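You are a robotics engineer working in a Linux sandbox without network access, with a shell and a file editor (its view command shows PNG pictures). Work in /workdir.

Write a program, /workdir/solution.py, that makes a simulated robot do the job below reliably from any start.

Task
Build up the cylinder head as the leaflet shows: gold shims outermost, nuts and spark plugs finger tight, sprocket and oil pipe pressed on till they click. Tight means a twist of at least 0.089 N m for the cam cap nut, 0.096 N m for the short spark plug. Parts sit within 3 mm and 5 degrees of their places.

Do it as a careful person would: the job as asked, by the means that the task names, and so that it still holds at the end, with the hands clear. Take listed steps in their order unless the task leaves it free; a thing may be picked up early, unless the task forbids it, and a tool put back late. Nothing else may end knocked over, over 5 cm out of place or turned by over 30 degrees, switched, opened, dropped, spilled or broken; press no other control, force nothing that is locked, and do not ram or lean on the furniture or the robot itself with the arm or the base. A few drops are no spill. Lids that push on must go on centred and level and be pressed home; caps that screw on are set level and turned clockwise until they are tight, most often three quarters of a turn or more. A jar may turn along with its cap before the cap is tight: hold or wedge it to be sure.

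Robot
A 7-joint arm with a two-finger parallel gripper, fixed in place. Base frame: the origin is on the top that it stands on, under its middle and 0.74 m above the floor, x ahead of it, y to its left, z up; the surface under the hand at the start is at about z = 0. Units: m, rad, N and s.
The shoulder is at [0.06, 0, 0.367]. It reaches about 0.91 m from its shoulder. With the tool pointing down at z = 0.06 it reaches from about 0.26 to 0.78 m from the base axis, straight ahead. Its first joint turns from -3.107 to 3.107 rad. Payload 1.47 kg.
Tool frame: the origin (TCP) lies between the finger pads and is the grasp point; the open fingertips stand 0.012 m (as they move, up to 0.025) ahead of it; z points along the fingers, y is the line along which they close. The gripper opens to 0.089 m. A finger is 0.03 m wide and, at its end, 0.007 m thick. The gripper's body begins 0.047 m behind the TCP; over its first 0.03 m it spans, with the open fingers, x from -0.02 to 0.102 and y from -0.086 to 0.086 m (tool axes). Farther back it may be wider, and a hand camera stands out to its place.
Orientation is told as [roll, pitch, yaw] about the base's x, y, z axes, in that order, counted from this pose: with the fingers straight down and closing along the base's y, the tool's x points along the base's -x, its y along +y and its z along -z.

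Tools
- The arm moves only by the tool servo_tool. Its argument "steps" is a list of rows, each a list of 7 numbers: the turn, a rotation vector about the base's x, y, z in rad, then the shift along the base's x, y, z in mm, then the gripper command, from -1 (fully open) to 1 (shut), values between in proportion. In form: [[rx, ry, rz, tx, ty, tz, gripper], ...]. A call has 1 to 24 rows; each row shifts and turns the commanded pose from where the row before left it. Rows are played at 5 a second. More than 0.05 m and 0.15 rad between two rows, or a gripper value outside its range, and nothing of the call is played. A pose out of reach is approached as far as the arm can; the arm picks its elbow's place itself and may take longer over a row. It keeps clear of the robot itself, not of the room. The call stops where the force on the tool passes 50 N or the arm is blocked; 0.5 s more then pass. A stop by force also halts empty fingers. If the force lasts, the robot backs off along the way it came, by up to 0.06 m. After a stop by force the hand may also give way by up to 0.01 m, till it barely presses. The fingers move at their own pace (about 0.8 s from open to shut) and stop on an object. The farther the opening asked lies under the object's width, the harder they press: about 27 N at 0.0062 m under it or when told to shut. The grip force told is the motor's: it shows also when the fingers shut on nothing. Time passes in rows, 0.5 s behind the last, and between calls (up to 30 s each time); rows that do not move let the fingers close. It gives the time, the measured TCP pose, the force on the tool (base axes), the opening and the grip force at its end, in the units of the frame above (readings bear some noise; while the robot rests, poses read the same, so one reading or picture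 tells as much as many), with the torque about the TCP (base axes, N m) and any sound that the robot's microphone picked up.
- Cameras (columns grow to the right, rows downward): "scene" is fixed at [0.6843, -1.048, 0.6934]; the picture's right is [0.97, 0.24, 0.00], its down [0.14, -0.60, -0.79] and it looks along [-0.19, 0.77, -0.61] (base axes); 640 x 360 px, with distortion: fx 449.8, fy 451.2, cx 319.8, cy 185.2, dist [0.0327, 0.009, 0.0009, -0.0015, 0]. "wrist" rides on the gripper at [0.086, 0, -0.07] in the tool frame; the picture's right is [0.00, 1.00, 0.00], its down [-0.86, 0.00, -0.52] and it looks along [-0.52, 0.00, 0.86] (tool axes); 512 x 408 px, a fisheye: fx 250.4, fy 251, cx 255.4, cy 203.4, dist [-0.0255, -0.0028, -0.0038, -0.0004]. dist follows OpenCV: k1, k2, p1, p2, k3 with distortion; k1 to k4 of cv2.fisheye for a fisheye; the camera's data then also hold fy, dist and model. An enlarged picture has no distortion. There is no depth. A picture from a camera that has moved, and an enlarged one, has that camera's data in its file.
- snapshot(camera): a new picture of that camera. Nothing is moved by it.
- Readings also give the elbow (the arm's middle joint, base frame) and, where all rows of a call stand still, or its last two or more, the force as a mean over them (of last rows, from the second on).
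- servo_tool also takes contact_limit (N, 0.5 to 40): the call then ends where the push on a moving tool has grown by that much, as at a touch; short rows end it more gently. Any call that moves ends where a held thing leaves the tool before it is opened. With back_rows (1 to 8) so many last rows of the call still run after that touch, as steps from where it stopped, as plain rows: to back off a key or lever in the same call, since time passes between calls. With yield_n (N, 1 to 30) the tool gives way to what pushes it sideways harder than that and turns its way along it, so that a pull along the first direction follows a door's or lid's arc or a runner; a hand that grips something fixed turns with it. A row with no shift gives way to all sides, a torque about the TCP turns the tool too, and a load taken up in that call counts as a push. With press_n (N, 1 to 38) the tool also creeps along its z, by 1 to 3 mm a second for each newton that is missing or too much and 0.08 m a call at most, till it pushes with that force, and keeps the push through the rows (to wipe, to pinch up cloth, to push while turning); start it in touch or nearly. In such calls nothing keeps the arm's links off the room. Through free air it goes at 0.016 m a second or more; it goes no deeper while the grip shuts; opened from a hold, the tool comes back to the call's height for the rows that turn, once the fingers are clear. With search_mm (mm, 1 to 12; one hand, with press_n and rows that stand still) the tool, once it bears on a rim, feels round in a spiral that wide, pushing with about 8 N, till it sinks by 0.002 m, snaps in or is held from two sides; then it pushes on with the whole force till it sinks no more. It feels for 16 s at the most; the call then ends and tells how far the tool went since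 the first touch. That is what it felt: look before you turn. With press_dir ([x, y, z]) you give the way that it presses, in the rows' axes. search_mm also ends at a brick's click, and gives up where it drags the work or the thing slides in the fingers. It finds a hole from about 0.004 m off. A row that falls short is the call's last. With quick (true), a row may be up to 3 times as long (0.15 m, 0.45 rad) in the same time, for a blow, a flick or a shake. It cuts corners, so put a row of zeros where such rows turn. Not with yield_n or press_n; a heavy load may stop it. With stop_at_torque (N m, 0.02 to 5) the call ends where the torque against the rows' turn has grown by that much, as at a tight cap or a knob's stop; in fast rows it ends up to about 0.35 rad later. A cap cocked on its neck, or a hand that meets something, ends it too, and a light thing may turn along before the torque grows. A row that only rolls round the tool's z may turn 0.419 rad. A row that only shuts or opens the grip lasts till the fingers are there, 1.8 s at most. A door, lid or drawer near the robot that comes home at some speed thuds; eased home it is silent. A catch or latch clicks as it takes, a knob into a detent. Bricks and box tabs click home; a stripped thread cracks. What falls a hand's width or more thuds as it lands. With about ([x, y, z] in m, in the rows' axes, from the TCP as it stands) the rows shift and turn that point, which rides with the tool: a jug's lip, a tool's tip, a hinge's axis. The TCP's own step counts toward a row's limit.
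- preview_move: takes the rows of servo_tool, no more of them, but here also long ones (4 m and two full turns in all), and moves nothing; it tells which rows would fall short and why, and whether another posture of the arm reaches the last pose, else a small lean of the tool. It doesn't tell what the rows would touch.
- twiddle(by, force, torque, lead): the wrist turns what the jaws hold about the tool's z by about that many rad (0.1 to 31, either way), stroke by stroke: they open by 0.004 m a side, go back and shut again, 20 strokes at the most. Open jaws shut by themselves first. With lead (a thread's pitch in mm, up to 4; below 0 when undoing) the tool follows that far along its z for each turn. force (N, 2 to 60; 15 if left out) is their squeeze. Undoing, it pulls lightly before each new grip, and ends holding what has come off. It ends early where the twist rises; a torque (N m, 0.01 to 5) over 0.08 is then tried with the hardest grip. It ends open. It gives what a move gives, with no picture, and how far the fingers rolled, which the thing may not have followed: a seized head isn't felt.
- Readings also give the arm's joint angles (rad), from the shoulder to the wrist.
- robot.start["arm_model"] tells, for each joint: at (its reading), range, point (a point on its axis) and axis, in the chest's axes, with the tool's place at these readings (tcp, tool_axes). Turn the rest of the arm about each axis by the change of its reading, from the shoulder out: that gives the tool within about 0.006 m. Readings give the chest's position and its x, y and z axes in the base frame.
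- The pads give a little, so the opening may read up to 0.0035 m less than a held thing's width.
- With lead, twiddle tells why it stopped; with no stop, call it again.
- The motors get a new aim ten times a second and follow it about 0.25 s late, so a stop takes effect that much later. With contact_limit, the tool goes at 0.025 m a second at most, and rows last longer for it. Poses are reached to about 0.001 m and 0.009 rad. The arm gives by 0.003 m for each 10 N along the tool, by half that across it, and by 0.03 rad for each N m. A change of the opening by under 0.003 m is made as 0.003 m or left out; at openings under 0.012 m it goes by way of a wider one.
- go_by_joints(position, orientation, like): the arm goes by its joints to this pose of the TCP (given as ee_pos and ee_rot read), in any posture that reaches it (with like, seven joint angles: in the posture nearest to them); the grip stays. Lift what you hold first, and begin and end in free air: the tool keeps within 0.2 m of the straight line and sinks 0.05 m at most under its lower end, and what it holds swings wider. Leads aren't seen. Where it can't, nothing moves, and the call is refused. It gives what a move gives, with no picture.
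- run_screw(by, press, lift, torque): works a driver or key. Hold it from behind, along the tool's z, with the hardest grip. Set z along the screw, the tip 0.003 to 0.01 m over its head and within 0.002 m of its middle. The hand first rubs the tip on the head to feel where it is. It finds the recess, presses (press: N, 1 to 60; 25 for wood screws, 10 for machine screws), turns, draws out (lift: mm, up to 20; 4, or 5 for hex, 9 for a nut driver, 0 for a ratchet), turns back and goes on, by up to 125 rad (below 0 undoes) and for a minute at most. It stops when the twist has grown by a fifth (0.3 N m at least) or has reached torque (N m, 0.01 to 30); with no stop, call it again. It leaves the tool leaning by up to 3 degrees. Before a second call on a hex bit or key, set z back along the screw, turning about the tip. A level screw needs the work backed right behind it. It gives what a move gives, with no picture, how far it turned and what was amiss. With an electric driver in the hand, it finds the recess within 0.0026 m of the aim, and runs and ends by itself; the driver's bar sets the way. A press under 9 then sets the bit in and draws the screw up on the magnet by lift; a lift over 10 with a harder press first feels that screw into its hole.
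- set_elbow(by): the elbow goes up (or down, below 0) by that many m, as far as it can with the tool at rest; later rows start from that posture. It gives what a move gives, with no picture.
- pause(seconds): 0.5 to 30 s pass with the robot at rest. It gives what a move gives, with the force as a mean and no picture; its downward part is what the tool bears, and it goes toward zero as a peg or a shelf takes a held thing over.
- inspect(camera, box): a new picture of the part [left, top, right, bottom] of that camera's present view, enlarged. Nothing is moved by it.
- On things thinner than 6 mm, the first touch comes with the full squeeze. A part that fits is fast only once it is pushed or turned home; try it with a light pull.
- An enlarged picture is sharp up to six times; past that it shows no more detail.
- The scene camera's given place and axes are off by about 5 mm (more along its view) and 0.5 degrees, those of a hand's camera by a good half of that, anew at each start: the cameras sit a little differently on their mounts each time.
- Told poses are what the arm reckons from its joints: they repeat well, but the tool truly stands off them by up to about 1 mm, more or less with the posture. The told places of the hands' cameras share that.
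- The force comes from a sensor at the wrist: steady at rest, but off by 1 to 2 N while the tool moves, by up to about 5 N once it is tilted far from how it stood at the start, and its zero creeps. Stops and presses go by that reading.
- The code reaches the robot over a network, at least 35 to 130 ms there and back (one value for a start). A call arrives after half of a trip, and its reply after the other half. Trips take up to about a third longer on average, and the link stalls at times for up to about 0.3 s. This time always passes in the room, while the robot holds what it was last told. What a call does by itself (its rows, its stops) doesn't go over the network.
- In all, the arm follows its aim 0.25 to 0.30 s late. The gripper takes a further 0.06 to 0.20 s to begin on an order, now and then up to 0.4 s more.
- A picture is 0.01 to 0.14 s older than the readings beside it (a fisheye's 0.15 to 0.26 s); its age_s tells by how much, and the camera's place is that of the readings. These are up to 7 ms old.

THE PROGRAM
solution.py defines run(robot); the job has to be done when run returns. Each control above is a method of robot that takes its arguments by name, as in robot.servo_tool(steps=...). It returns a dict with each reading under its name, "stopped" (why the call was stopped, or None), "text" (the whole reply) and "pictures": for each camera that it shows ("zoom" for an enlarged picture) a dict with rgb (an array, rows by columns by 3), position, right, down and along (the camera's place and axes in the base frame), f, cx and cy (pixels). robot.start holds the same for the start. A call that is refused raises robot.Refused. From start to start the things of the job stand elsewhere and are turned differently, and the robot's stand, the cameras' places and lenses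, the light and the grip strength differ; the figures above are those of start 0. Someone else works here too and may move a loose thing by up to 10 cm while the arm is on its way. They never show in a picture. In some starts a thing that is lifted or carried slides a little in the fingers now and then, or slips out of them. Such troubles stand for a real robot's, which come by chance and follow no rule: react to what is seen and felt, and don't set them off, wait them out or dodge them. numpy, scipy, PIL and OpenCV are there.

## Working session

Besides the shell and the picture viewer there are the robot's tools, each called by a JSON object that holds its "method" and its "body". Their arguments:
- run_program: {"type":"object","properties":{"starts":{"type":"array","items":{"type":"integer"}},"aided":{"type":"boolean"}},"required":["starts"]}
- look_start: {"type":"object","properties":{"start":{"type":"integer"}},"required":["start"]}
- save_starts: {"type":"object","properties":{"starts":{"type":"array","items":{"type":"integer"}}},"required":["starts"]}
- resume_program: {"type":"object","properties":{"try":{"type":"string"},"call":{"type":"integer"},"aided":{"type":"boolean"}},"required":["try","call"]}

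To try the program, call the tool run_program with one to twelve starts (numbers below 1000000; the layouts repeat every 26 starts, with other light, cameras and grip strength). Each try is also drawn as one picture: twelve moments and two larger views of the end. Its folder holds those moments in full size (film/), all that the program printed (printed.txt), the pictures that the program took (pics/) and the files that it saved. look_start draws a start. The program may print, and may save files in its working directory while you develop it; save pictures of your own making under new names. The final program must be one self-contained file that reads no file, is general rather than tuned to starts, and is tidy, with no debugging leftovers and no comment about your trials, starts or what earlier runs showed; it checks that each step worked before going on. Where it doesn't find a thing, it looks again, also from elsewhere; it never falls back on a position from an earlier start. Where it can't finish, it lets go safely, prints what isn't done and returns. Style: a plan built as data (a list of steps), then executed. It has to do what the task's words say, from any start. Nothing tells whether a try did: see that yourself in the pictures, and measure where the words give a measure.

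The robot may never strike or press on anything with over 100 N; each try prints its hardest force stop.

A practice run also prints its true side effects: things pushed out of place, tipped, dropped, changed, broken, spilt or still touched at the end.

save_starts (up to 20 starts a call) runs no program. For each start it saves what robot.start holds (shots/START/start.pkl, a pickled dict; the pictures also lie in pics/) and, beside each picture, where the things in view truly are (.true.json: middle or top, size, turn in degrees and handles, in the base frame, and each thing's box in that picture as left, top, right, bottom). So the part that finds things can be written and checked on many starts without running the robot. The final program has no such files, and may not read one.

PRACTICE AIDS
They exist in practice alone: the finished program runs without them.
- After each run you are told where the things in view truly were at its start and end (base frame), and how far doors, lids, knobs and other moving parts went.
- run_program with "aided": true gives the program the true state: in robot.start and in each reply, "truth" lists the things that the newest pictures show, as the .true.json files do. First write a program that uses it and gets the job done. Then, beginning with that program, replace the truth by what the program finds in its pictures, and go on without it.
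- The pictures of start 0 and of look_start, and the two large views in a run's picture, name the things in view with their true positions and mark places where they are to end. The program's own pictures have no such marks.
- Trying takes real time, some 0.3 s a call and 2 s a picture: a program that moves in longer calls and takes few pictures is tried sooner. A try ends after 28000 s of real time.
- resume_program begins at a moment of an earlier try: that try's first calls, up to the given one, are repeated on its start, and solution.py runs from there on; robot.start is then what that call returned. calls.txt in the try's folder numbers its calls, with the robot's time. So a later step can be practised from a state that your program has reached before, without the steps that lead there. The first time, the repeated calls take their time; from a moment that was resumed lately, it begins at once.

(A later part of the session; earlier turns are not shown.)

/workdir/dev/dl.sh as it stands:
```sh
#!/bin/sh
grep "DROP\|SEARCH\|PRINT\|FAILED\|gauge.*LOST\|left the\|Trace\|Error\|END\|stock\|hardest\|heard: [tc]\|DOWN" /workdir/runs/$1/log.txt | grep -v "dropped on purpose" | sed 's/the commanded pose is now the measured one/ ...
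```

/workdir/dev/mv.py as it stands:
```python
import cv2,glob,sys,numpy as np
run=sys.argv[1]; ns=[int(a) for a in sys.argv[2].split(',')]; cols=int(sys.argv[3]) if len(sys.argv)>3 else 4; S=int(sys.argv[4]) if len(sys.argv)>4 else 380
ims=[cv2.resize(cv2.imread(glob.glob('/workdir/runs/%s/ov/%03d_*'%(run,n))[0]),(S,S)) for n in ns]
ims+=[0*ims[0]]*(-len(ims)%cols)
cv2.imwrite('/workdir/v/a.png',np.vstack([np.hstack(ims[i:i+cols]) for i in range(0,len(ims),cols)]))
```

```bash
cd /workdir; for s in 49 39 37 51 41; do echo == $s; dev/dl.sh 039_start$s 150 | head -50; done; grep -n "plug" runs/039_start41/log.txt | head -5; awk '$1>640 && $1<960' runs/039_start41/log.txt | cut -c1-220 | head -120
```

```text
== 49
  39.2 stock cap(-319,177,20 z0.9) cap(-133,160,24 z1.0) tapp(-220,-114,26 z1.0) nut(-364,55,6 z1.0) nut(-71,170,21 z1.0) plug(145,72,23 z-0.0) nut(-2
 145.1 PLAN tappet at (22, 0) (-119.4,-155.6,13.5)z0.00 DOWN c2.5 w27 -19/0 o37 > 60/0 o37 at (-183.6,-71.9,45.8) 16s
 219.2 stock cap(-319,177,20 z0.9) cap(-133,160,24 z1.0) nut(-364,55,6 z1.0) nut(-71,170,21 z1.0) plug(145,72,23 z-0.0) nut(-278,40,21 z1.0) nut(-202,
 707.9 PLAN plug at (-50, -64) (265.7,-122.9,23.4)z0.08 DOWN c3.8 w20 44/0 o30 > 29/0 o30 at (-411.5,-31.4,38.1) 2s
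 722.7 PRINT plug at (-50, -64): the fingers did not get it
 730.3 PLAN plug at (-50, -64) (145.3,72.4,25.3)z0.00 DOWN c1.7 w12 0/15 o22 > 0/0 o22 at (-425.7,-4.1,33.0) 13s
 776.5 PLAN plug at (-50, -64) (265.6,-123.8,22.1)z-0.00 DOWN c4.5 w20 39/0 o30 > 29/0 o30 at (123.3,121.8,53.1) 4s
 795.0 PRINT plug at (-50, -64): the fingers did not get it
 875.1 PLAN plug at (50, -64) (265.2,-124.5,24.5)z-0.02 DOWN c5.0 w20 38/0 o30 > 29/0 o30 at (-431.7,-28.4,35.6) 4s
 960.5 PRINT The cylinder head is built up.
 960.5 END real 2093s
== 39
  37.9 stock cap(-193,156,24 z1.0) tapp(-97,83,27 z1.0) nut(-306,32,21 z1.0) plug(135,49,25 z0.1) nut(-191,10,21 z1.0) cap(-220,-144,9 z0.0) tapp(-288
 130.4 PLAN tappet at (22, 0) (-289.8,-151.0,13.5)z0.00 DOWN c8.5 w27 10/15 o37 > 9/0 o37 at (419.4,-37.9,34.2) 7s
 162.2 PLAN tappet at (22, 0) (69.9,-153.6,13.3)z0.00 DOWN c2.4 w27 -19/0 o37 > 50/0 o37 at (-290.5,127.5,49.5) 9s
 224.4 PLAN tappet at (78, 0) (422.2,-44.7,13.6)z0.00 DOWN c2.4 w27 -19/0 o37 > 50/0 o37 at (-275.1,215.0,34.5) 12s
 491.5    said ['heard: thud', 'stopped in row 6: the held thing left the tool; '] at (-148.4,107.9,139.2) F (-0.9,0.2,0.0) w0.0
 491.5 PRINT cap at (-50, 0): it slipped out of the fingers
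 507.1 SEARCH cap False (-148.4,108.2,126.1)z1.00 pics 99 0.00/0.45(-47.3,-0.8,73.6) 0.00/0.49(-47.9,1.2,94.9) 0.00/0.46(-44.9,-1.1,89.3)  TRUE-est(-2
 544.0 stock nut(-306,32,21 z1.0) plug(422,-33,10 z-0.0) nut(-191,10,21 z1.0) cap(-220,-144,9 z0.0) nut(-357,17,6 z1.0) nut(-158,-123,21 z1.0) plug(39
 590.8 PLAN cap at (50, 0) (-221.5,-143.4,9.4)z0.00 DOWN c8.4 w64 20/0 o72 > 20/0 o74 at (-156.1,121.5,40.2) 1s
 618.9 PLAN cap at (50, 0) (-151.7,124.4,24.0)z-0.00 DOWN c2.8 w64 -10/0 o74 > 52/0 o74 at (-396.8,67.2,27.8) 1s
 684.0 PLAN nut at (-50, -23) (-356.9,19.5,6.6)z1.00 DOWN c1.8 w13 20/0 o23 > 9/0 o23 at (-333.3,214.1,29.9) 2s
1060.0 PRINT The cylinder head is built up.
1060.0 END real 2180s
== 37
  39.5 stock cap(-340,133,19 z0.9) cap(-182,-117,24 z1.0) plug(-5,-143,10 z0.0) tapp(-266,201,13 z-0.0) tapp(-222,17,26 z1.0) nut(-257,31,21 z1.0) tap
 137.4 PLAN tappet at (22, 0) (-266.8,202.6,13.7)z0.01 DOWN c7.7 w27 0/-14 o31 > 61/0 o37 at (-283.8,-77.1,42.9) 11s
 195.5 PLAN tappet at (22, 0) (-69.5,202.3,13.5)z0.00 DOWN c9.2 w27 6/0 o32 > 7/0 o37 at (333.3,215.9,34.5) 60s
 289.7 PLAN tappet at (78, 0) (328.1,214.3,13.5)z-0.00 DOWN c2.5 w27 40/0 o37 > -30/0 o37 at (-421.7,13.7,41.1) 11s
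 551.6 PLAN nut at (-50, -23) (-23.0,182.0,6.5)z1.00 DOWN c2.5 w15 0/0 o23 > 0/0 o25 at (125.5,130.5,43.0) 3s
 585.3 PLAN nut at (-50, -23) (57.2,157.7,21.9)z1.00 DOWN c1.7 w13 0/0 o23 > 0/0 o23 at (-422.8,9.4,28.0) 3s
 977.2 PRINT The cylinder head is built up.
 977.2 END real 2121s
== 51
  37.3 stock cap(-116,-150,9 z1.0) tapp(-163,122,26 z1.0) tapp(-217,-109,27 z1.0) cap(-101,163,24 z1.0) nut(67,93,21 z1.0) tapp(-44,97,26 z1.0) nut(-3
 476.5 PLAN nut at (-50, 23) (67.0,94.0,21.1)z1.00 DOWN c2.8 w13 -9/0 o18 > -9/0 o23 at (-182.0,-92.6,44.6) 4s
 511.1 PLAN nut at (-50, 23) (-355.0,14.7,6.2)z1.00 DOWN c1.4 w13 0/0 o23 > 0/0 o23 at (324.2,216.6,28.0) 3s
 542.7 PLAN nut at (-50, 23) (73.3,188.3,6.4)z0.00 DOWN c9.5 w15 0/0 o20 > 0/0 o25 at (-285.0,-98.7,42.1) 22s
 662.7 PLAN nut at (50, 23) (-281.6,-102.0,21.4)z0.00 DOWN c3.9 w15 0/0 o23 > 61/0 o25 at (-297.2,-92.9,42.0) 6s
 717.3 PRINT nut at (50, 23): it does not catch the thread
 735.1 PLAN nut at (50, 23) (-195.8,-100.7,21.6)z-1.00 DOWN c9.7 w15 50/0 o25 > -12/0 o25 at (147.9,128.4,44.7) 4s
 776.7 PLAN nut at (50, 23) (138.7,126.3,21.4)z0.00 DOWN c3.9 w15 0/0 o25 > 61/0 o25 at (-183.6,-86.4,42.0) 4s
1052.4 PRINT The cylinder head is built up.
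1052.4 END real 2154s
== 41
  35.2 stock cap(-174,-123,24 z1.0) cap(-172,-71,24 z1.0) tapp(-302,-92,27 z1.0) tapp(-107,103,26 z1.0) plug(107,-131,18 z0.4) nut(-362,28,6 z1.0) nut
 134.8 PLAN tappet at (22, 0) (-277.0,-161.2,13.5)z0.00 DOWN c2.4 w27 -19/0 o37 > 50/0 o37 at (-302.6,-75.5,49.5) 10s
 170.2 PLAN tappet at (22, 0) (-83.5,-158.8,13.3)z0.00 DOWN c2.6 w27 -9/0 o37 > 60/0 o37 at (-431.3,-37.0,31.9) 14s
 482.4 PLAN nut at (-50, 23) (-356.4,94.0,6.6)z1.00 DOWN c2.2 w13 0/0 o21 > 0/0 o23 at (-420.0,-34.0,28.0) 3s
 556.1 PRINT nut at (50, -23): it has slid in the fingers
 732.6 PLAN plug at (-50, -64) (106.8,-131.6,16.8)z0.35 DOWN c2.2 w12 19/1 o22 > 29/0 o22 at (-439.3,-28.9,40.5) 14s
 778.5 PLAN plug at (-50, -64) (224.8,130.3,26.6)z0.02 DOWN c2.3 w20 1/0 o30 > 0/0 o30 at (-160.9,127.9,48.0) 15s
 804.3 PRINT plug at (-50, -64): the fingers did not get it
 811.5 PLAN plug at (-50, -64) (224.3,128.3,26.3)z0.02 DOWN c2.7 w13 1/0 o23 > 0/0 o23 at (-180.2,116.9,45.0) 16s
 926.9    said ['stopped in row 4: the held thing left the tool; '] at (-116.9,135.3,215.6) F (-0.1,-0.2,-0.3) w0.0
 926.9 PRINT plug at (50, -64): it slipped out of the fingers
 935.7 stock plug(-189,127,29 z0.2) shims ['g', 'b', 'g', 'b'] 3s
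 944.4 PLAN plug at (50, -64) (-189.5,127.1,24.1)z-0.00 DOWN c1.4 w12 -9/0 o22 > -10/0 o22 at (-432.8,-27.3,32.7) 21s
 996.9 stock  shims ['g', 'b', 'g', 'b'] 1s
1019.0 stock plug(261,288,17 z0.3) shims ['g', 'b', 'g', 'b'] 18s
1053.3 stock  shims ['g', 'b', 'g', 'b'] 2s
1067.3 SEARCH plug False (0.0,-0.0,36.2)z1.00 pics 205 0.01/0.51(-11.2,-0.6,107.3) 0.01/0.50(-13.1,-1.2,105.4) 0.01/0.43(96.6,1.0,100.4)  39s
1109.9 stock plug(251,272,13 z-0.3) shims ['g', 'b', 'g', 'b'] 18s
1148.6 stock  shims ['g', 'b', 'g', 'b'] 1s
1169.2 stock plug(-443,-40,13 z-0.3) shims ['g', 'b', 'g', 'b'] 18s
1201.2 stock  shims ['g', 'b', 'g', 'b'] 2s
1201.2 PRINT Stopped: no plug was found.
1203.6 PRINT Not done: plug at (50, -64)
1203.6 END real 2468s
4:  35.2 stock cap(-174,-123,24 z1.0) cap(-172,-71,24 z1.0) tapp(-302,-92,27 z1.0) tapp(-107,103,26 z1.0) plug(107,-131,18 z0.4) nut(-362,28,6 z1.0) nut(-335,-17,21 z1.0) nut(-356,93,6 z1.0) nut(-238,-85,21 z1.0) plug(225,130,25 z-0.0) tapp(-82,-161,13 z0.0) tapp(-277,-164,13 z0.0) shims ['g', 'b', 'g', 'b'] 124s
204: 732.6 examine plug True (106.8,-131.6,16.8)z0.35 moved (0.6,-1.2,-1.6) ev 150 150 150 63 52 54 es 136/0.69 155/0.73 141/0.71 3/0.41 -36/0.32 -24/0.35 
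205: 732.6 PLAN plug at (-50, -64) (106.8,-131.6,16.8)z0.35 DOWN c2.2 w12 19/1 o22 > 29/0 o22 at (-439.3,-28.9,40.5) 14s
212: 778.5 examine plug True (224.8,130.3,26.6)z0.02 moved (0.6,-0.5,1.6) ev 140 143 150 143 147 104 es 129/0.69 135/0.71 140/0.71 131/0.70 133/0.70 97/0.62 
213: 778.5 ASIDE plug at (-50, -64) (224.8,130.3,26.6)z0.02 c2.3 w20 1/0 to (-160.9,127.9,48.0)
 646.5   track True 0.91 len129 moved (-0.6,-1.0,-0.0)  TRUE-est(-0.3,0.1,0.0) t90
 650.9   grip w28.0 0.80 dhand(0.2,0.9,0.1) (-0.0,-0.1,0.0)  TRUE-est(-0.5,0.6,0.0) t90
 654.3   seat 0.81/0.85 slid (-1.2,-0.2,1.1) dhand(-0.0,-0.0,-0.0) (-0.0,0.0,0.0) head 0.66 (-0.4,-0.3,-0.0) off (45.0,-0.4,-0.1)  TRUE-est(0.2,1.4,0.1) t90
 655.6   seat 0.83/0.84 slid (-1.1,-0.1,1.1) dhand(0.0,-0.0,0.0) (-0.0,-0.0,0.0) head 0.64 (-0.3,-0.2,0.0) off (32.8,0.2,-0.3)  TRUE-est(-0.7,0.6,-0.7) t89
 660.3    said ['stopped in row 12: TOUCH'] at (112.1,0.8,125.6) F (0.7,-1.2,-0.9) w28.0
 660.3   push True gap -0.0 aside 0.2 F (0.7,-1.2,-0.9)
 662.3   gauge views 1 best 0.88 head 0.81 gap 0.3 aside 0.1  TRUE-est(-0.5,-0.5,-1.0) t90
 662.3 PLAN sprocket at (122, 0) (290.2,3.6,48.0)z0.00 seat c0.9 w55 30/0 o65 > 30/0 o65 at (121.1,-0.0,119.1) 1s
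 666.2   track True 0.86 len171 moved (0.0,-1.6,0.0) 
 671.1   grip w54.9 0.91 dhand(-0.1,0.8,-0.1) (-0.1,-0.1,0.2) 
 674.8   seat 0.81/0.82 slid (-0.5,-0.0,0.6) dhand(0.0,-0.0,0.0) (-0.0,0.0,0.0) head 0.61 (-1.2,-0.4,-0.0) off (33.6,0.9,-0.1) 
 676.1   seat 0.79/0.81 slid (-1.5,-0.0,1.7) dhand(0.0,0.0,0.0) (-0.0,0.0,0.0) head 0.63 (-0.6,-0.9,-0.0) off (21.3,-0.4,-0.3) 
 679.8    said ['heard: snap'] at (118.2,0.3,118.2) F (4.1,-1.7,-3.3) w54.9
 680.8   push True gap -0.4 aside 0.1 F (0.2,0.0,-0.7)
 680.8   click True tool (118.2,0.1,118.1)
 682.8   gauge views 1 best 0.79 head 0.74 gap -0.5 aside 0.1 
 682.8 PLAN oil pipe at (0, 35) (250.0,97.5,47.2)z1.00 seat c0.2 w12 19/0 o22 > 19/0 o22 at (-6.2,35.0,135.4) 1s
 687.6   track True 0.78 len281 moved (-1.4,-0.6,0.0) 
 692.0   grip w12.9 0.76 dhand(0.0,0.0,0.0) (2.2,0.1,0.7) 
 696.8   seat 0.72/0.71 slid (0.0,-0.0,0.2) dhand(0.0,-0.1,0.0) (0.1,0.0,0.0) head 0.76 (-0.6,-0.6,-0.3) off (0.1,0.8,20.9) 
 698.2   seat 0.74/0.73 slid (-0.0,-0.0,0.2) dhand(0.0,-0.0,0.0) (0.0,0.0,0.0) head 0.77 (-1.0,0.3,-0.3) off (0.5,-0.7,10.3) 
 699.6   seat 0.74/0.74 slid (0.0,-0.0,0.0) dhand(0.0,-0.0,-0.0) (-0.0,0.0,0.0) head 0.82 (-0.8,-0.6,-0.2) off (0.2,0.0,10.4) 
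 703.7    said ['stopped in row 9: TOUCH'] at (-7.3,35.8,132.2) F (-0.1,-0.3,0.1) w12.9
 703.7   push True gap 0.6 aside 0.3 F (-0.1,-0.3,0.1)
 705.9   gauge views 1 best 0.70 head 0.72 gap 0.7 aside 0.3 
 711.2    said ['stopped in row 5: TOUCH'] at (-0.1,35.4,148.5) F (-0.2,-0.0,0.3) w0.0
 712.4    said ['stopped in row 2: TOUCH'] at (0.1,35.0,148.5) F (-0.1,0.2,0.2) w0.0
 720.3    said ['heard: snap'] at (0.3,34.1,146.6) F (-10.4,7.3,28.7) w0.0
 723.5   click True tool (-1.5,35.1,147.1)
 724.5   gauge views 1 best 0.77 head 0.91 gap 0.6 aside 0.1 
 732.6 examine plug True (106.8,-131.6,16.8)z0.35 moved (0.6,-1.2,-1.6) ev 150 150 150 63 52 54 es 136/0.69 155/0.73 141/0.71 3/0.41 -36/0.32 -24/0.35 
 732.6 PLAN plug at (-50, -64) (106.8,-131.6,16.8)z0.35 DOWN c2.2 w12 19/1 o22 > 29/0 o22 at (-439.3,-28.9,40.5) 14s
 753.1    said ['out of reach, approached as far as the arm can: row 1'] at (105.4,-124.5,91.7) F (-0.1,-0.0,-0.7) w22.0
 754.1   route [12, 1] 0.74 0.96 0.10 1.09 -0.04 1.06 -0.83 pred 1.06 1.08 -0.22 1.18 -0.16 0.73 1.13 is 1.10 1.09 -0.29 1.18 -0.07 0.73 1.08 room 46
 754.1   track True 0.78 len331 moved (-0.3,0.9,0.0) 
 758.4   grip w11.2 0.77 dhand(1.1,0.6,0.4) (-0.1,-0.0,0.3) 
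 767.9    said ['stopped in row 7: TOUCH'] at (-440.2,-28.1,39.0) F (-0.2,0.1,-0.3) w11.2
 769.9   set down 0.73/0.77/0.71/0.52/0.77/0.74/0.50/0.53
 778.5 examine plug True (224.8,130.3,26.6)z0.02 moved (0.6,-0.5,1.6) ev 140 143 150 143 147 104 es 129/0.69 135/0.71 140/0.71 131/0.70 133/0.70 97/0.62 
 778.5 ASIDE plug at (-50, -64) (224.8,130.3,26.6)z0.02 c2.3 w20 1/0 to (-160.9,127.9,48.0)
 778.5 PLAN plug at (-50, -64) (224.8,130.3,26.6)z0.02 DOWN c2.3 w20 1/0 o30 > 0/0 o30 at (-160.9,127.9,48.0) 15s
 797.3   track True 0.67 len341 moved (0.1,-0.1,-0.0) 
 804.3 PRINT plug at (-50, -64): the fingers did not get it
 811.5 examine plug True (224.3,128.3,26.3)z0.02 moved (1.8,-0.6,-0.3) ev 127 123 126 89 114 80 es 144/0.72 142/0.72 145/0.72 126/0.67 143/0.73 98/0.62 
 811.5 ASIDE plug at (-50, -64) (224.3,128.3,26.3)z0.02 c2.7 w13 1/0 to (-180.2,116.9,45.0)
 811.5 PLAN plug at (-50, -64) (224.3,128.3,26.3)z0.02 DOWN c2.7 w13 1/0 o23 > 0/0 o23 at (-180.2,116.9,45.0) 16s
 830.5   track True 0.62 len344 moved (-0.0,-0.4,-0.0) 
 835.0   grip w12.9 0.71 dhand(-0.0,0.3,0.1) (0.1,0.0,-0.4) 
 843.1    said ['stopped in row 7: TOUCH'] at (-181.0,116.9,42.7) F (0.0,0.0,-0.2) w12.9
 845.9   set down 0.67/0.71/0.73/0.66/0.64/0.73/0.41/0.72
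 854.9 examine plug True (-431.1,-34.1,10.6)z0.00 moved (-1.6,-3.1,0.2) ev 173 174 172 175 130 154 es 133/0.70 133/0.70 134/0.70 135/0.70 76/0.57 131/0.70 
 854.9 PLAN plug at (-50, -64) (-431.1,-34.1,10.6)z0.00 seat c2.1 w10 -29/0 o20 > 59/0 o20 at (-71.2,-64.0,119.7) 1s
 864.9   track True 0.75 len312 moved (0.2,1.4,-0.0) 
 869.3   grip w10.9 0.74 dhand(0.9,0.9,-0.4) (-0.0,0.1,-0.2) 
 878.5   seat 0.68/0.75 slid (1.6,0.1,1.4) dhand(-0.0,-0.0,0.0) (0.0,0.0,0.0) head 0.88 (-0.7,-0.5,0.0) off (0.5,0.2,25.7) 
 879.9   seat 0.65/0.69 slid (1.6,0.1,1.6) dhand(-0.0,0.0,0.0) (0.0,0.0,0.0) head 0.86 (-0.8,-0.0,0.0) off (-0.6,-0.5,14.8) 
 882.8    said ['stopped in row 4: TOUCH'] at (-71.6,-63.8,116.8) F (-0.3,-0.3,-0.3) w10.9
 882.8   push True gap 6.8 aside 0.4 F (-0.3,-0.3,-0.3)
 884.8   gauge views 1 best 0.67 head 0.92 gap 4.2 aside 0.3 
 884.8 PLAN plug at (-50, -64) (-49.9,-64.3,89.1)z1.00 seat c0.7 w10 0/0 o20 > 0/0 o20 at (-50.0,-64.0,132.4) 2s
 890.1   track True 0.67 len264 moved (-1.0,0.1,0.0) 
 894.5   grip w10.9 0.64 dhand(-0.4,0.6,-0.0) (-0.1,0.1,-0.1) 
 895.8    said ['stopped in row 1: TOUCH'] at (-50.7,-63.9,127.7) F (-0.2,-0.2,0.3) w10.9
 895.8   push True gap 4.2 aside 1.4 F (-0.2,-0.2,0.3)
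 897.1    said ['stopped in row 4: TOUCH'] at (-50.7,-63.9,127.7) F (-0.1,-0.0,0.2) w10.9
 904.7    said ['fingers rolled: 2.199', 'strokes: 2'] at (-49.8,-64.7,127.3) F (0.0,-0.3,-0.4) w17.5
 905.7   gauge views 1 best 0.68 head 0.91 gap 5.3 aside 0.1 
 913.4 examine plug True (-142.2,127.5,25.0)z0.00 moved (0.1,-0.7,-0.4) ev 112 110 117 115 83 105 es 121/0.68 117/0.67 122/0.69 126/0.69 92/0.61 126/0.70 
 913.4 PLAN plug at (50, -64) (-142.2,127.5,25.0)z0.00 seat c2.3 w10 -29/0 o18 > 59/0 o20 at (35.0,-79.0,119.7) 1s
 919.9   track True 0.75 len282 moved (-0.4,-0.2,-0.0) 
 924.2   grip w10.9 0.74 dhand(0.2,0.6,-0.1) (-0.1,0.0,-0.2) 
 926.9    said ['stopped in row 4: the held thing left the tool; the commanded pose is now the measured one'] at (-116.9,135.3,215.6) F (-0.1,-0.2,-0.3) w0.0
 926.9   route [19] 1.33 0.45 -0.19 2.21 -0.30 0.92 -0.45 pred 0.49 1.07 0.04 1.20 0.97 1.42 -2.28 is 1.33 0.17 -0.17 2.18 -0.31 1.23 -0.51 room 50
 926.9 PRINT plug at (50, -64): it slipped out of the fingers
 935.7   verify  dropped 0
 935.7 stock plug(-189,127,29 z0.2) shims ['g', 'b', 'g', 'b'] 3s
 944.4 examine plug True (-189.5,127.1,24.1)z-0.00 moved (0.3,-0.5,-5.0) ev 73 132 137 139 83 99 es 22/0.45 126/0.69 120/0.67 138/0.71 34/0.48 73/0.57 
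 944.4 PLAN plug at (50, -64) (-189.5,127.1,24.1)z-0.00 DOWN c1.4 w12 -9/0 o22 > -10/0 o22 at (-432.8,-27.3,32.7) 21s
```

```bash
cd /workdir; awk '$1>944 && $1<1060' runs/039_start41/log.txt | cut -c1-220 | head -40; ls runs/039_start41/ov | sed -n 183,215p | tr '\n' ' '; cat dev/trace.py | head -150; grep -i "hardest" -r runs/039_start41/printed.txt
```

```text
 944.4 examine plug True (-189.5,127.1,24.1)z-0.00 moved (0.3,-0.5,-5.0) ev 73 132 137 139 83 99 es 22/0.45 126/0.69 120/0.67 138/0.71 34/0.48 73/0.57 
 944.4 PLAN plug at (50, -64) (-189.5,127.1,24.1)z-0.00 DOWN c1.4 w12 -9/0 o22 > -10/0 o22 at (-432.8,-27.3,32.7) 21s
 966.1   track True 0.72 len315 moved (-0.2,-0.5,0.0) 
 970.6   grip w11.9 0.68 dhand(-0.2,0.8,0.0) (-0.1,-0.0,-0.1) 
 976.7    said ['stopped in row 1: the force on the tool passed its limit at 50 N (the readings are from after the stop); the commanded pose is now the measured one'] at (-431.8,-27.9,67.3) F (-0.0,0.4,2.2) w10.9
 977.8    said ['stopped in row 2: TOUCH'] at (-431.7,-28.3,67.4) F (-0.2,-0.3,0.7) w10.9
 980.0   set down 0.14/0.16/0.15/0.09/0.20/0.19/0.21/0.13
 986.6 examine plug False (-426.3,-35.0,10.4)z0.00 moved (0.0,0.0,0.0) ev -198 -50 -63 -59 -51 -54 es -138/0.08 -99/0.16 -111/0.14 -128/0.11 -118/0.13 -119/0.12 
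 995.9    said ['out of reach, approached as far as the arm can: row 1'] at (-461.8,13.8,281.4) F (-0.1,-0.4,-0.2) w22.0
 996.9   route [10, 1] 0.58 -0.55 -0.33 2.70 -0.49 0.89 1.27 pred 0.04 -0.55 -0.26 2.72 0.08 0.80 -0.96 is -0.09 -0.54 -0.13 2.72 0.18 0.81 -1.03 room 50
 996.9   verify  dropped 0
 996.9 stock  shims ['g', 'b', 'g', 'b'] 1s
1019.0   verify  dropped 0
1019.0 stock plug(261,288,17 z0.3) shims ['g', 'b', 'g', 'b'] 18s
1046.2 examine plug False (261.6,288.6,17.3)z0.28 moved (0.0,0.0,0.0) ev 0 0 0 0 0 0 es -0/0.29 0/0.00 -16/0.01 -10/0.00 -3/0.00 0/0.00 
1053.3   verify  dropped 0
1053.3 stock  shims ['g', 'b', 'g', 'b'] 2s
186_down.jpg 187_examine.jpg 188_examine.jpg 189_stock.jpg 190_stock.jpg 191_stock.jpg 192_stock.jpg 193_stock.jpg 194_stock.jpg 195_stock.jpg 196_stock.jpg 197_stock.jpg 198_stock.jpg 199_stock.jpg 200_stock.jpg 201_examine.jpg 202_examine.jpg 203_stock.jpg 204_stock.jpg 205_search.jpg 206_search.jpg 207_search.jpg 208_search.jpg 209_stock.jpg 210_stock.jpg 211_stock.jpg 212_stock.jpg 213_stock.jpg 214_stock.jpg 215_stock.jpg 216_stock.jpg 217_stock.jpg 218_stock.jpg 
# ---- development tracing (not part of the final program)
import os as _os, functools as _ft, traceback as _tb
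_S=dict(f=None,fits=[],views=[],n=0,t=0.0,truth=[],depth=0,calls=0)
QUICK=globals().get('QUICK',False)
def _H(): return inv(_S['f'].bench.head) if _S['f'] else np.eye(4)
def _p(v): return '('+','.join('%.1f'%x for x in v)+')'
def _at(part): return _p(apply(_H(),part.centre))+'z%.2f'%part.pose[2,2]
def _lean(T): return '%d/%d'%(np.degrees(np.arctan2(T[2,0],-T[2,2])),np.degrees(np.arcsin(T[2,1].clip(-1,1))))
def L(*a): log('%6.1f'%_S['t'],*a)
def _true(part,T=None):
    c=apply(part.pose if T is None else T,part.kind.shape.centre); key=part.kind.name.split()[-1]
    ts=[t for t in _S['truth'] or [] if t['name'].split()[-1]==key]
    if not ts: return ''
    t=min(ts,key=lambda t:np.linalg.norm(np.array(t['centre'])*1000-c))
    return ' TRUE-est%s t%s'%(_p(_H()[:3,:3]@(np.array(t['centre'])*1000-c)),t['tilt'])
_read0=Hand.read
def _read(s,r):
    try: _read0(s,r)
    finally: _read1(s,r)
def _read1(s,r):
    _S['t']=r.get('t',0)
    with open('joints.txt','a') as f: f.write('%.1f %s %s %s\n'%(_S['t'],_p(s.tool[:3,3]),' '.join('%.2f'%q for q in s.joints),r.get('elbow')))
    said=_said(s.text) if _S['f'] else []
    if said: L('   said',said,'at',_p(apply(_H(),s.tool[:3,3])),'F',_p(_H()[:3,:3]@s.force),'w%.1f'%s.opening)
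Hand.read=_read
_refine0=refine
def refine(*a,**k):
    f=_refine0(*a,**k); _S['fits'].append((a[0],f)); return f
_es0=edge_support
def edge_support(*a,**k):
    f=_es0(*a,**k); _S.setdefault('es',[]).append(f); return f
_pic0=Hand.picture
def _pic(s,p,r):
    v=_pic0(s,p,r); _S['views'].append(v); _S['n']+=1; v.n=_S['n']; b=_S['f'].bench
    with open('state.pkl','ab') as f: _pickle.dump(dict(n=v.n,told=v.told,focal=v.focal,middle=v.middle,mounting=s.mounting,opening=s.opening,head=b.head,leaflet=b.leaflet,joints=s.joints,tool=s.tool,truth=_S['truth'],
        parts=[(q.kind.name,q.pose,q.fitted,q.looks) for q in b.parts],held=b.parts.index(b.held) if b.held else None,in_hand=b.in_hand),f)
    return v
Hand.picture=_pic
def _draw(label,extra=()):
    b=_S['f'].bench; _os.makedirs('ov',exist_ok=True)
    for v in _S['views']:
        im=(255*(v.rgb[:,:,::-1]/255.)**.8).astype(np.uint8)
        items=list(extra)+([(b.held.kind.shape,v.tool@b.in_hand)] if b.held else [])
        for k,(shape,T) in enumerate(items):
            for q in outline(shape,T,v,[it for it in items if it[0] is not shape])[1]: cv2.circle(im,tuple(np.round(q*8).astype(int)),7,(255,0,255) if shape is HEAD else (0,0,255),-1,cv2.LINE_AA,3)
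        cv2.putText(im,'%d %s'%(v.n,label),(4,16),0,.55,(0,255,255),1,cv2.LINE_AA)
        cv2.imwrite('ov/%03d_%s.jpg'%(v.n,label.split()[0]),im,[1,80])
    _S['views']=[]
def _wrap(cls,name):
    def deco(after):
        orig=getattr(cls,name)
        def w(s,*a,**k):
            i=len(_S['fits']); b=_S['f'].bench; pre=dict(in_hand=b.in_hand,pose=a[0].pose if a and isinstance(a[0],Part) else None,t=_time.time()); r=None
            try: r=orig(s,*a,**k); return r
            finally:
                try: after(s,r,[f for f in _S['fits'][i:]],pre,*a,**k)
                except Exception: log(_tb.format_exc())
        setattr(cls,name,w); return after
    return deco
def _m(fits,head=False): return '/'.join('%.2f'%f.match for sh,f in fits if (sh is HEAD)==head)
def _dh(b,pre):
    c=b.held.kind.shape.centre
    return 'dhand%s %s'%(_p(apply(b.in_hand,c)-apply(pre['in_hand'],c)),_p(np.degrees(rotvec_between(pre['in_hand'],b.in_hand))))
@_wrap(Scout,'find_head')
def _(s,r,fits,pre): L('head',_p(s.bench.head[:3,3]),'%.1f'%np.degrees(heading_of(s.bench.head[:,0])),_m(fits,True)); _S['views']=[]
@_wrap(Scout,'take_stock')
def _(s,r,fits,pre,*a):
    L('stock',' '.join(p.kind.name[:4]+'(%d,%d,%d z%.1f)'%(*apply(_H(),p.centre),p.pose[2,2]) for p in s.bench.parts if not p.fitted and not p.looks),'shims',[p.kind.name[0] for p in s.bench.parts if p.kind in SHIMS],'%.0fs'%(_time.time()-pre['t']))
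    _draw('stock',[(p.kind.shape,p.pose) for p in s.bench.parts])
@_wrap(Scout,'examine')
def _(s,r,fits,pre,part):
    L('examine',part.kind.name,r,_at(part),'moved',_p(part.centre-apply(pre['pose'],part.kind.shape.centre)),'ev',' '.join('%.0f'%f.evidence for sh,f in fits[:6]),'es',' '.join('%.0f/%.2f'%(f.evidence,f.match) for f in _S.pop('es',[])[:6]),_true(part)); _draw('examine',[(part.kind.shape,part.pose)])
@_wrap(Scout,'search_head')
def _(s,r,fits,pre,part):
    own=sorted([f for sh,f in fits if sh is part.kind.shape and f.length],key=lambda f:-f.evidence); g=part.kind.shape.girth
    L('SEARCH',part.kind.name,r,_at(part),'pics',_S['views'][0].n,' '.join('%.2f/%.2f'%(f.evidence/g,f.match)+_p(apply(_H()@f.pose,part.kind.shape.centre)) for f in own[:3]),_true(part),'%.0fs'%(_time.time()-pre['t']))
    _draw('search',[(part.kind.shape,part.pose if r else own[0].pose)])
@_wrap(Scout,'track')
def _(s,r,fits,pre,part):
    L('  track',r,_m(fits),'len%.0f'%fits[0][1].length,'moved',_p(_H()[:3,:3]@(apply(fits[0][1].pose,part.kind.shape.centre)-apply(pre['pose'],part.kind.shape.centre))),_true(part)); _draw('track',[(part.kind.shape,fits[0][1].pose)])
@_wrap(Scout,'sight_grip')
def _(s,r,fits,pre):
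    b=s.bench; L('  grip w%.1f'%s.hand.opening,_m(fits),_dh(b,pre),_true(b.held,s.hand.tool@b.in_hand)); _draw('grip')
@_wrap(Scout,'sight_seat')
def _(s,r,fits,pre,step):
    b=s.bench; h=fits[-1][1].pose; T=s.hand.tool@b.in_hand if r is None else r[1]; own=[f for f in fits if f[0] is not HEAD]
    slid=max(own[1:],key=lambda f:f[1].evidence)[1]; c=step.kind.shape.centre
    L('  seat %.2f/%.2f'%(own[0][1].match,slid.match),'slid',_p(s.hand.tool[:3,:3].T@(apply(slid.pose,c)-apply(own[0][1].pose,c))),_dh(b,pre),'head',_m(fits,True),_p(apply(_H(),h[:3,3])),'off',_p(apply(inv(h),apply(T,c))-apply(step.seat,c)),_true(b.held,T)); _draw('seat',[(HEAD,h)])
@_wrap(Scout,'gauge')
def _(s,r,fits,pre,step):
    own=[f for sh,f in fits if sh is step.kind.shape]
    L('  gauge views',len(_S['views']),'best %.2f'%max(f.match for f in own),'head',_m(fits,True),*(('gap %.1f aside %.1f'%step.gap_of(s.bench.head,step.part.pose),_true(step.part)) if step.part else ('LOST',))); _draw('gauge',[(HEAD,s.bench.head)]+([(step.kind.shape,step.part.pose)] if step.part else []))
@_wrap(Planner,'move_aside')
def _(s,m,fits,pre,part,step,rival=None):
    if rival is None and m: L('ASIDE',step,_at(part),'c%.1f w%d'%(m.cost,m.hold.width),_lean(m.pick.tool),'to',_p(apply(_H(),m.put.tool[:3,3])))
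@_wrap(Planner,'move_for')
def _(s,m,fits,pre,part,step):
    L('PLAN',step,_at(part),'NONE' if m is None else '%s c%.1f w%d %s o%d > %s o%d at %s'%('seat' if m.to_seat else 'DOWN',m.cost,m.hold.width,_lean(m.pick.tool),m.pick.opening,_lean(m.put.tool),m.put.opening,_p(apply(_H(),m.put.tool[:3,3]))),'%.0fs'%(_time.time()-pre['t']))
@_wrap(Fitter,'push_in')
def _(s,r,fits,pre,step,head): L('  push',r,'gap %.1f aside %.1f'%step.gap_of(head,s.hand.tool@s.bench.in_hand),'F',_p(_H()[:3,:3]@s.hand.force))
@_wrap(Fitter,'click')
def _(s,r,fits,pre,step): L('  click',r,'tool',_p(apply(_H(),s.hand.tool[:3,3])))
@_wrap(Fitter,'set_down')
def _(s,r,fits,pre,st,goal): L('  set down',_m(fits)); _draw('down')
def _q(q): return ' '.join('%.2f'%x for x in q)
_st0=Bench.unwind
def _st(s):
    q=s.hand.joints; t=_S['t']; L('  unwind',_q(q)); r=_st0(s); L('  unwound' if r else '  FAILED unwind',_q(s.hand.joints),'%.1fs'%(_S['t']-t)); return r
Bench.unwind=_st
_pl0=Bench.play
def _pl(s,legs):
    q=q0=s.hand.joints
    for k,leg in enumerate(legs or ()):
        if k: q=s.arm.raised(q)
        for T in leg: q=s.arm.servoed(q,T)
    try: _pl0(s,legs)
    finally:
        room=s.arm_room(s.hand.joints,s.obstacles())
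        if np.abs(q-s.hand.joints).max()>0.3 or len(legs or ())>1 or room<20: L('  route',[len(l) for l in legs or ()],_q(q0),'pred',_q(q),'is',_q(s.hand.joints),'room %.0f'%room)
Bench.play=_pl
_fm0=Scout.forget_missing
def _fm(s,views):
    i=len(_S['fits']); n=len(s.bench.parts); _fm0(s,views)
    L('  verify',' '.join('%.2f'%(f.evidence/sh.girth) for sh,f in _S['fits'][i:] if f.length),'dropped',n-len(s.bench.parts))
Scout.forget_missing=_fm
if QUICK:
    def _screw(s,step):
        s.hand.twiddle(2.2,TIGHT,LEAD); return True
    Fitter.screw=_screw
    _done0=Fitter.is_done; _g0=Scout.gauge
    Fitter.is_done=lambda s,step: bool(step.fast and step.part) if step.thread else _done0(s,step)
    def _g(s,step):
        fast=step.fast; step.fast=step.fast and not step.thread; _g0(s,step); step.fast=fast
    Scout.gauge=_g
_print0=print
def print(*a): L('PRINT',*a); _print0(str(a[0])[:60]) if str(a[0]).startswith(('Not done','Stopped','The cyl')) else 0
_init0=Fitter.__init__
class _Robot:
    def __init__(s,r): s._r=r
    def __getattr__(s,k):
        x=getattr(s._r,k)
        if k not in('inspect',): return x
        def f(**kw):
            r=x(**kw); _S['truth']=r.get('truth'); return r
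        return f
def _init(s,robot): _init0(s,_Robot(robot)); _S['f']=s
Fitter.__init__=_init
_run0=run
def run(robot):
```

```bash
cd /workdir; python3 dev/mv.py 039_start41 185,186,187,188,189,190 3 420; grep -n "^ *97[0-9]\.\|^ *96[0-9]\." runs/039_start41/joints.txt; grep -n "976\|977" runs/039_start41/calls.txt | head
```

```text
430:963.7 (282.1,204.5,173.5) 1.47 -0.40 -0.84 2.84 -0.46 0.60 -0.58 [0.0899, -0.0859, 0.6498]
431:964.7 (282.1,204.5,173.4) 1.47 -0.40 -0.84 2.84 -0.46 0.59 -0.58 [0.0899, -0.0859, 0.6498]
432:966.1 (280.7,233.1,85.2) 1.68 0.27 -0.75 2.66 0.20 0.44 -0.83 [0.083, 0.1181, 0.639]
433:967.0 (280.7,233.1,85.1) 1.69 0.27 -0.75 2.65 0.20 0.45 -0.81 [0.082, 0.1191, 0.639]
434:969.4 (280.0,232.5,44.8) 1.54 0.43 -0.56 2.62 0.41 0.34 -0.96 [0.092, 0.1612, 0.615]
435:970.6 (279.8,232.5,44.7) 1.54 0.43 -0.55 2.62 0.41 0.34 -0.96 [0.092, 0.1612, 0.615]
436:971.9 (280.6,233.0,94.6) 1.74 0.23 -0.81 2.66 0.14 0.47 -0.78 [0.081, 0.108, 0.644]
437:974.5 (437.6,0.3,80.1) 0.95 0.50 -0.82 2.45 0.51 0.54 -1.08 [0.1901, 0.117, 0.6078]
438:975.5 (434.3,-0.9,72.5) 0.93 0.51 -0.79 2.46 0.54 0.52 -1.09 [0.195, 0.119, 0.605]
439:976.7 (434.8,-1.1,67.3) 0.92 0.53 -0.78 2.44 0.56 0.52 -1.10 [0.199, 0.122, 0.6]
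440:977.8 (435.2,-1.0,67.4) 0.92 0.53 -0.78 2.44 0.56 0.52 -1.10 [0.199, 0.122, 0.6]
441:979.0 (435.1,-1.0,67.3) 0.92 0.53 -0.78 2.44 0.56 0.52 -1.10 [0.199, 0.122, 0.6]
624:624 976.7 s servo_tool
625:625 977.8 s servo_tool
```

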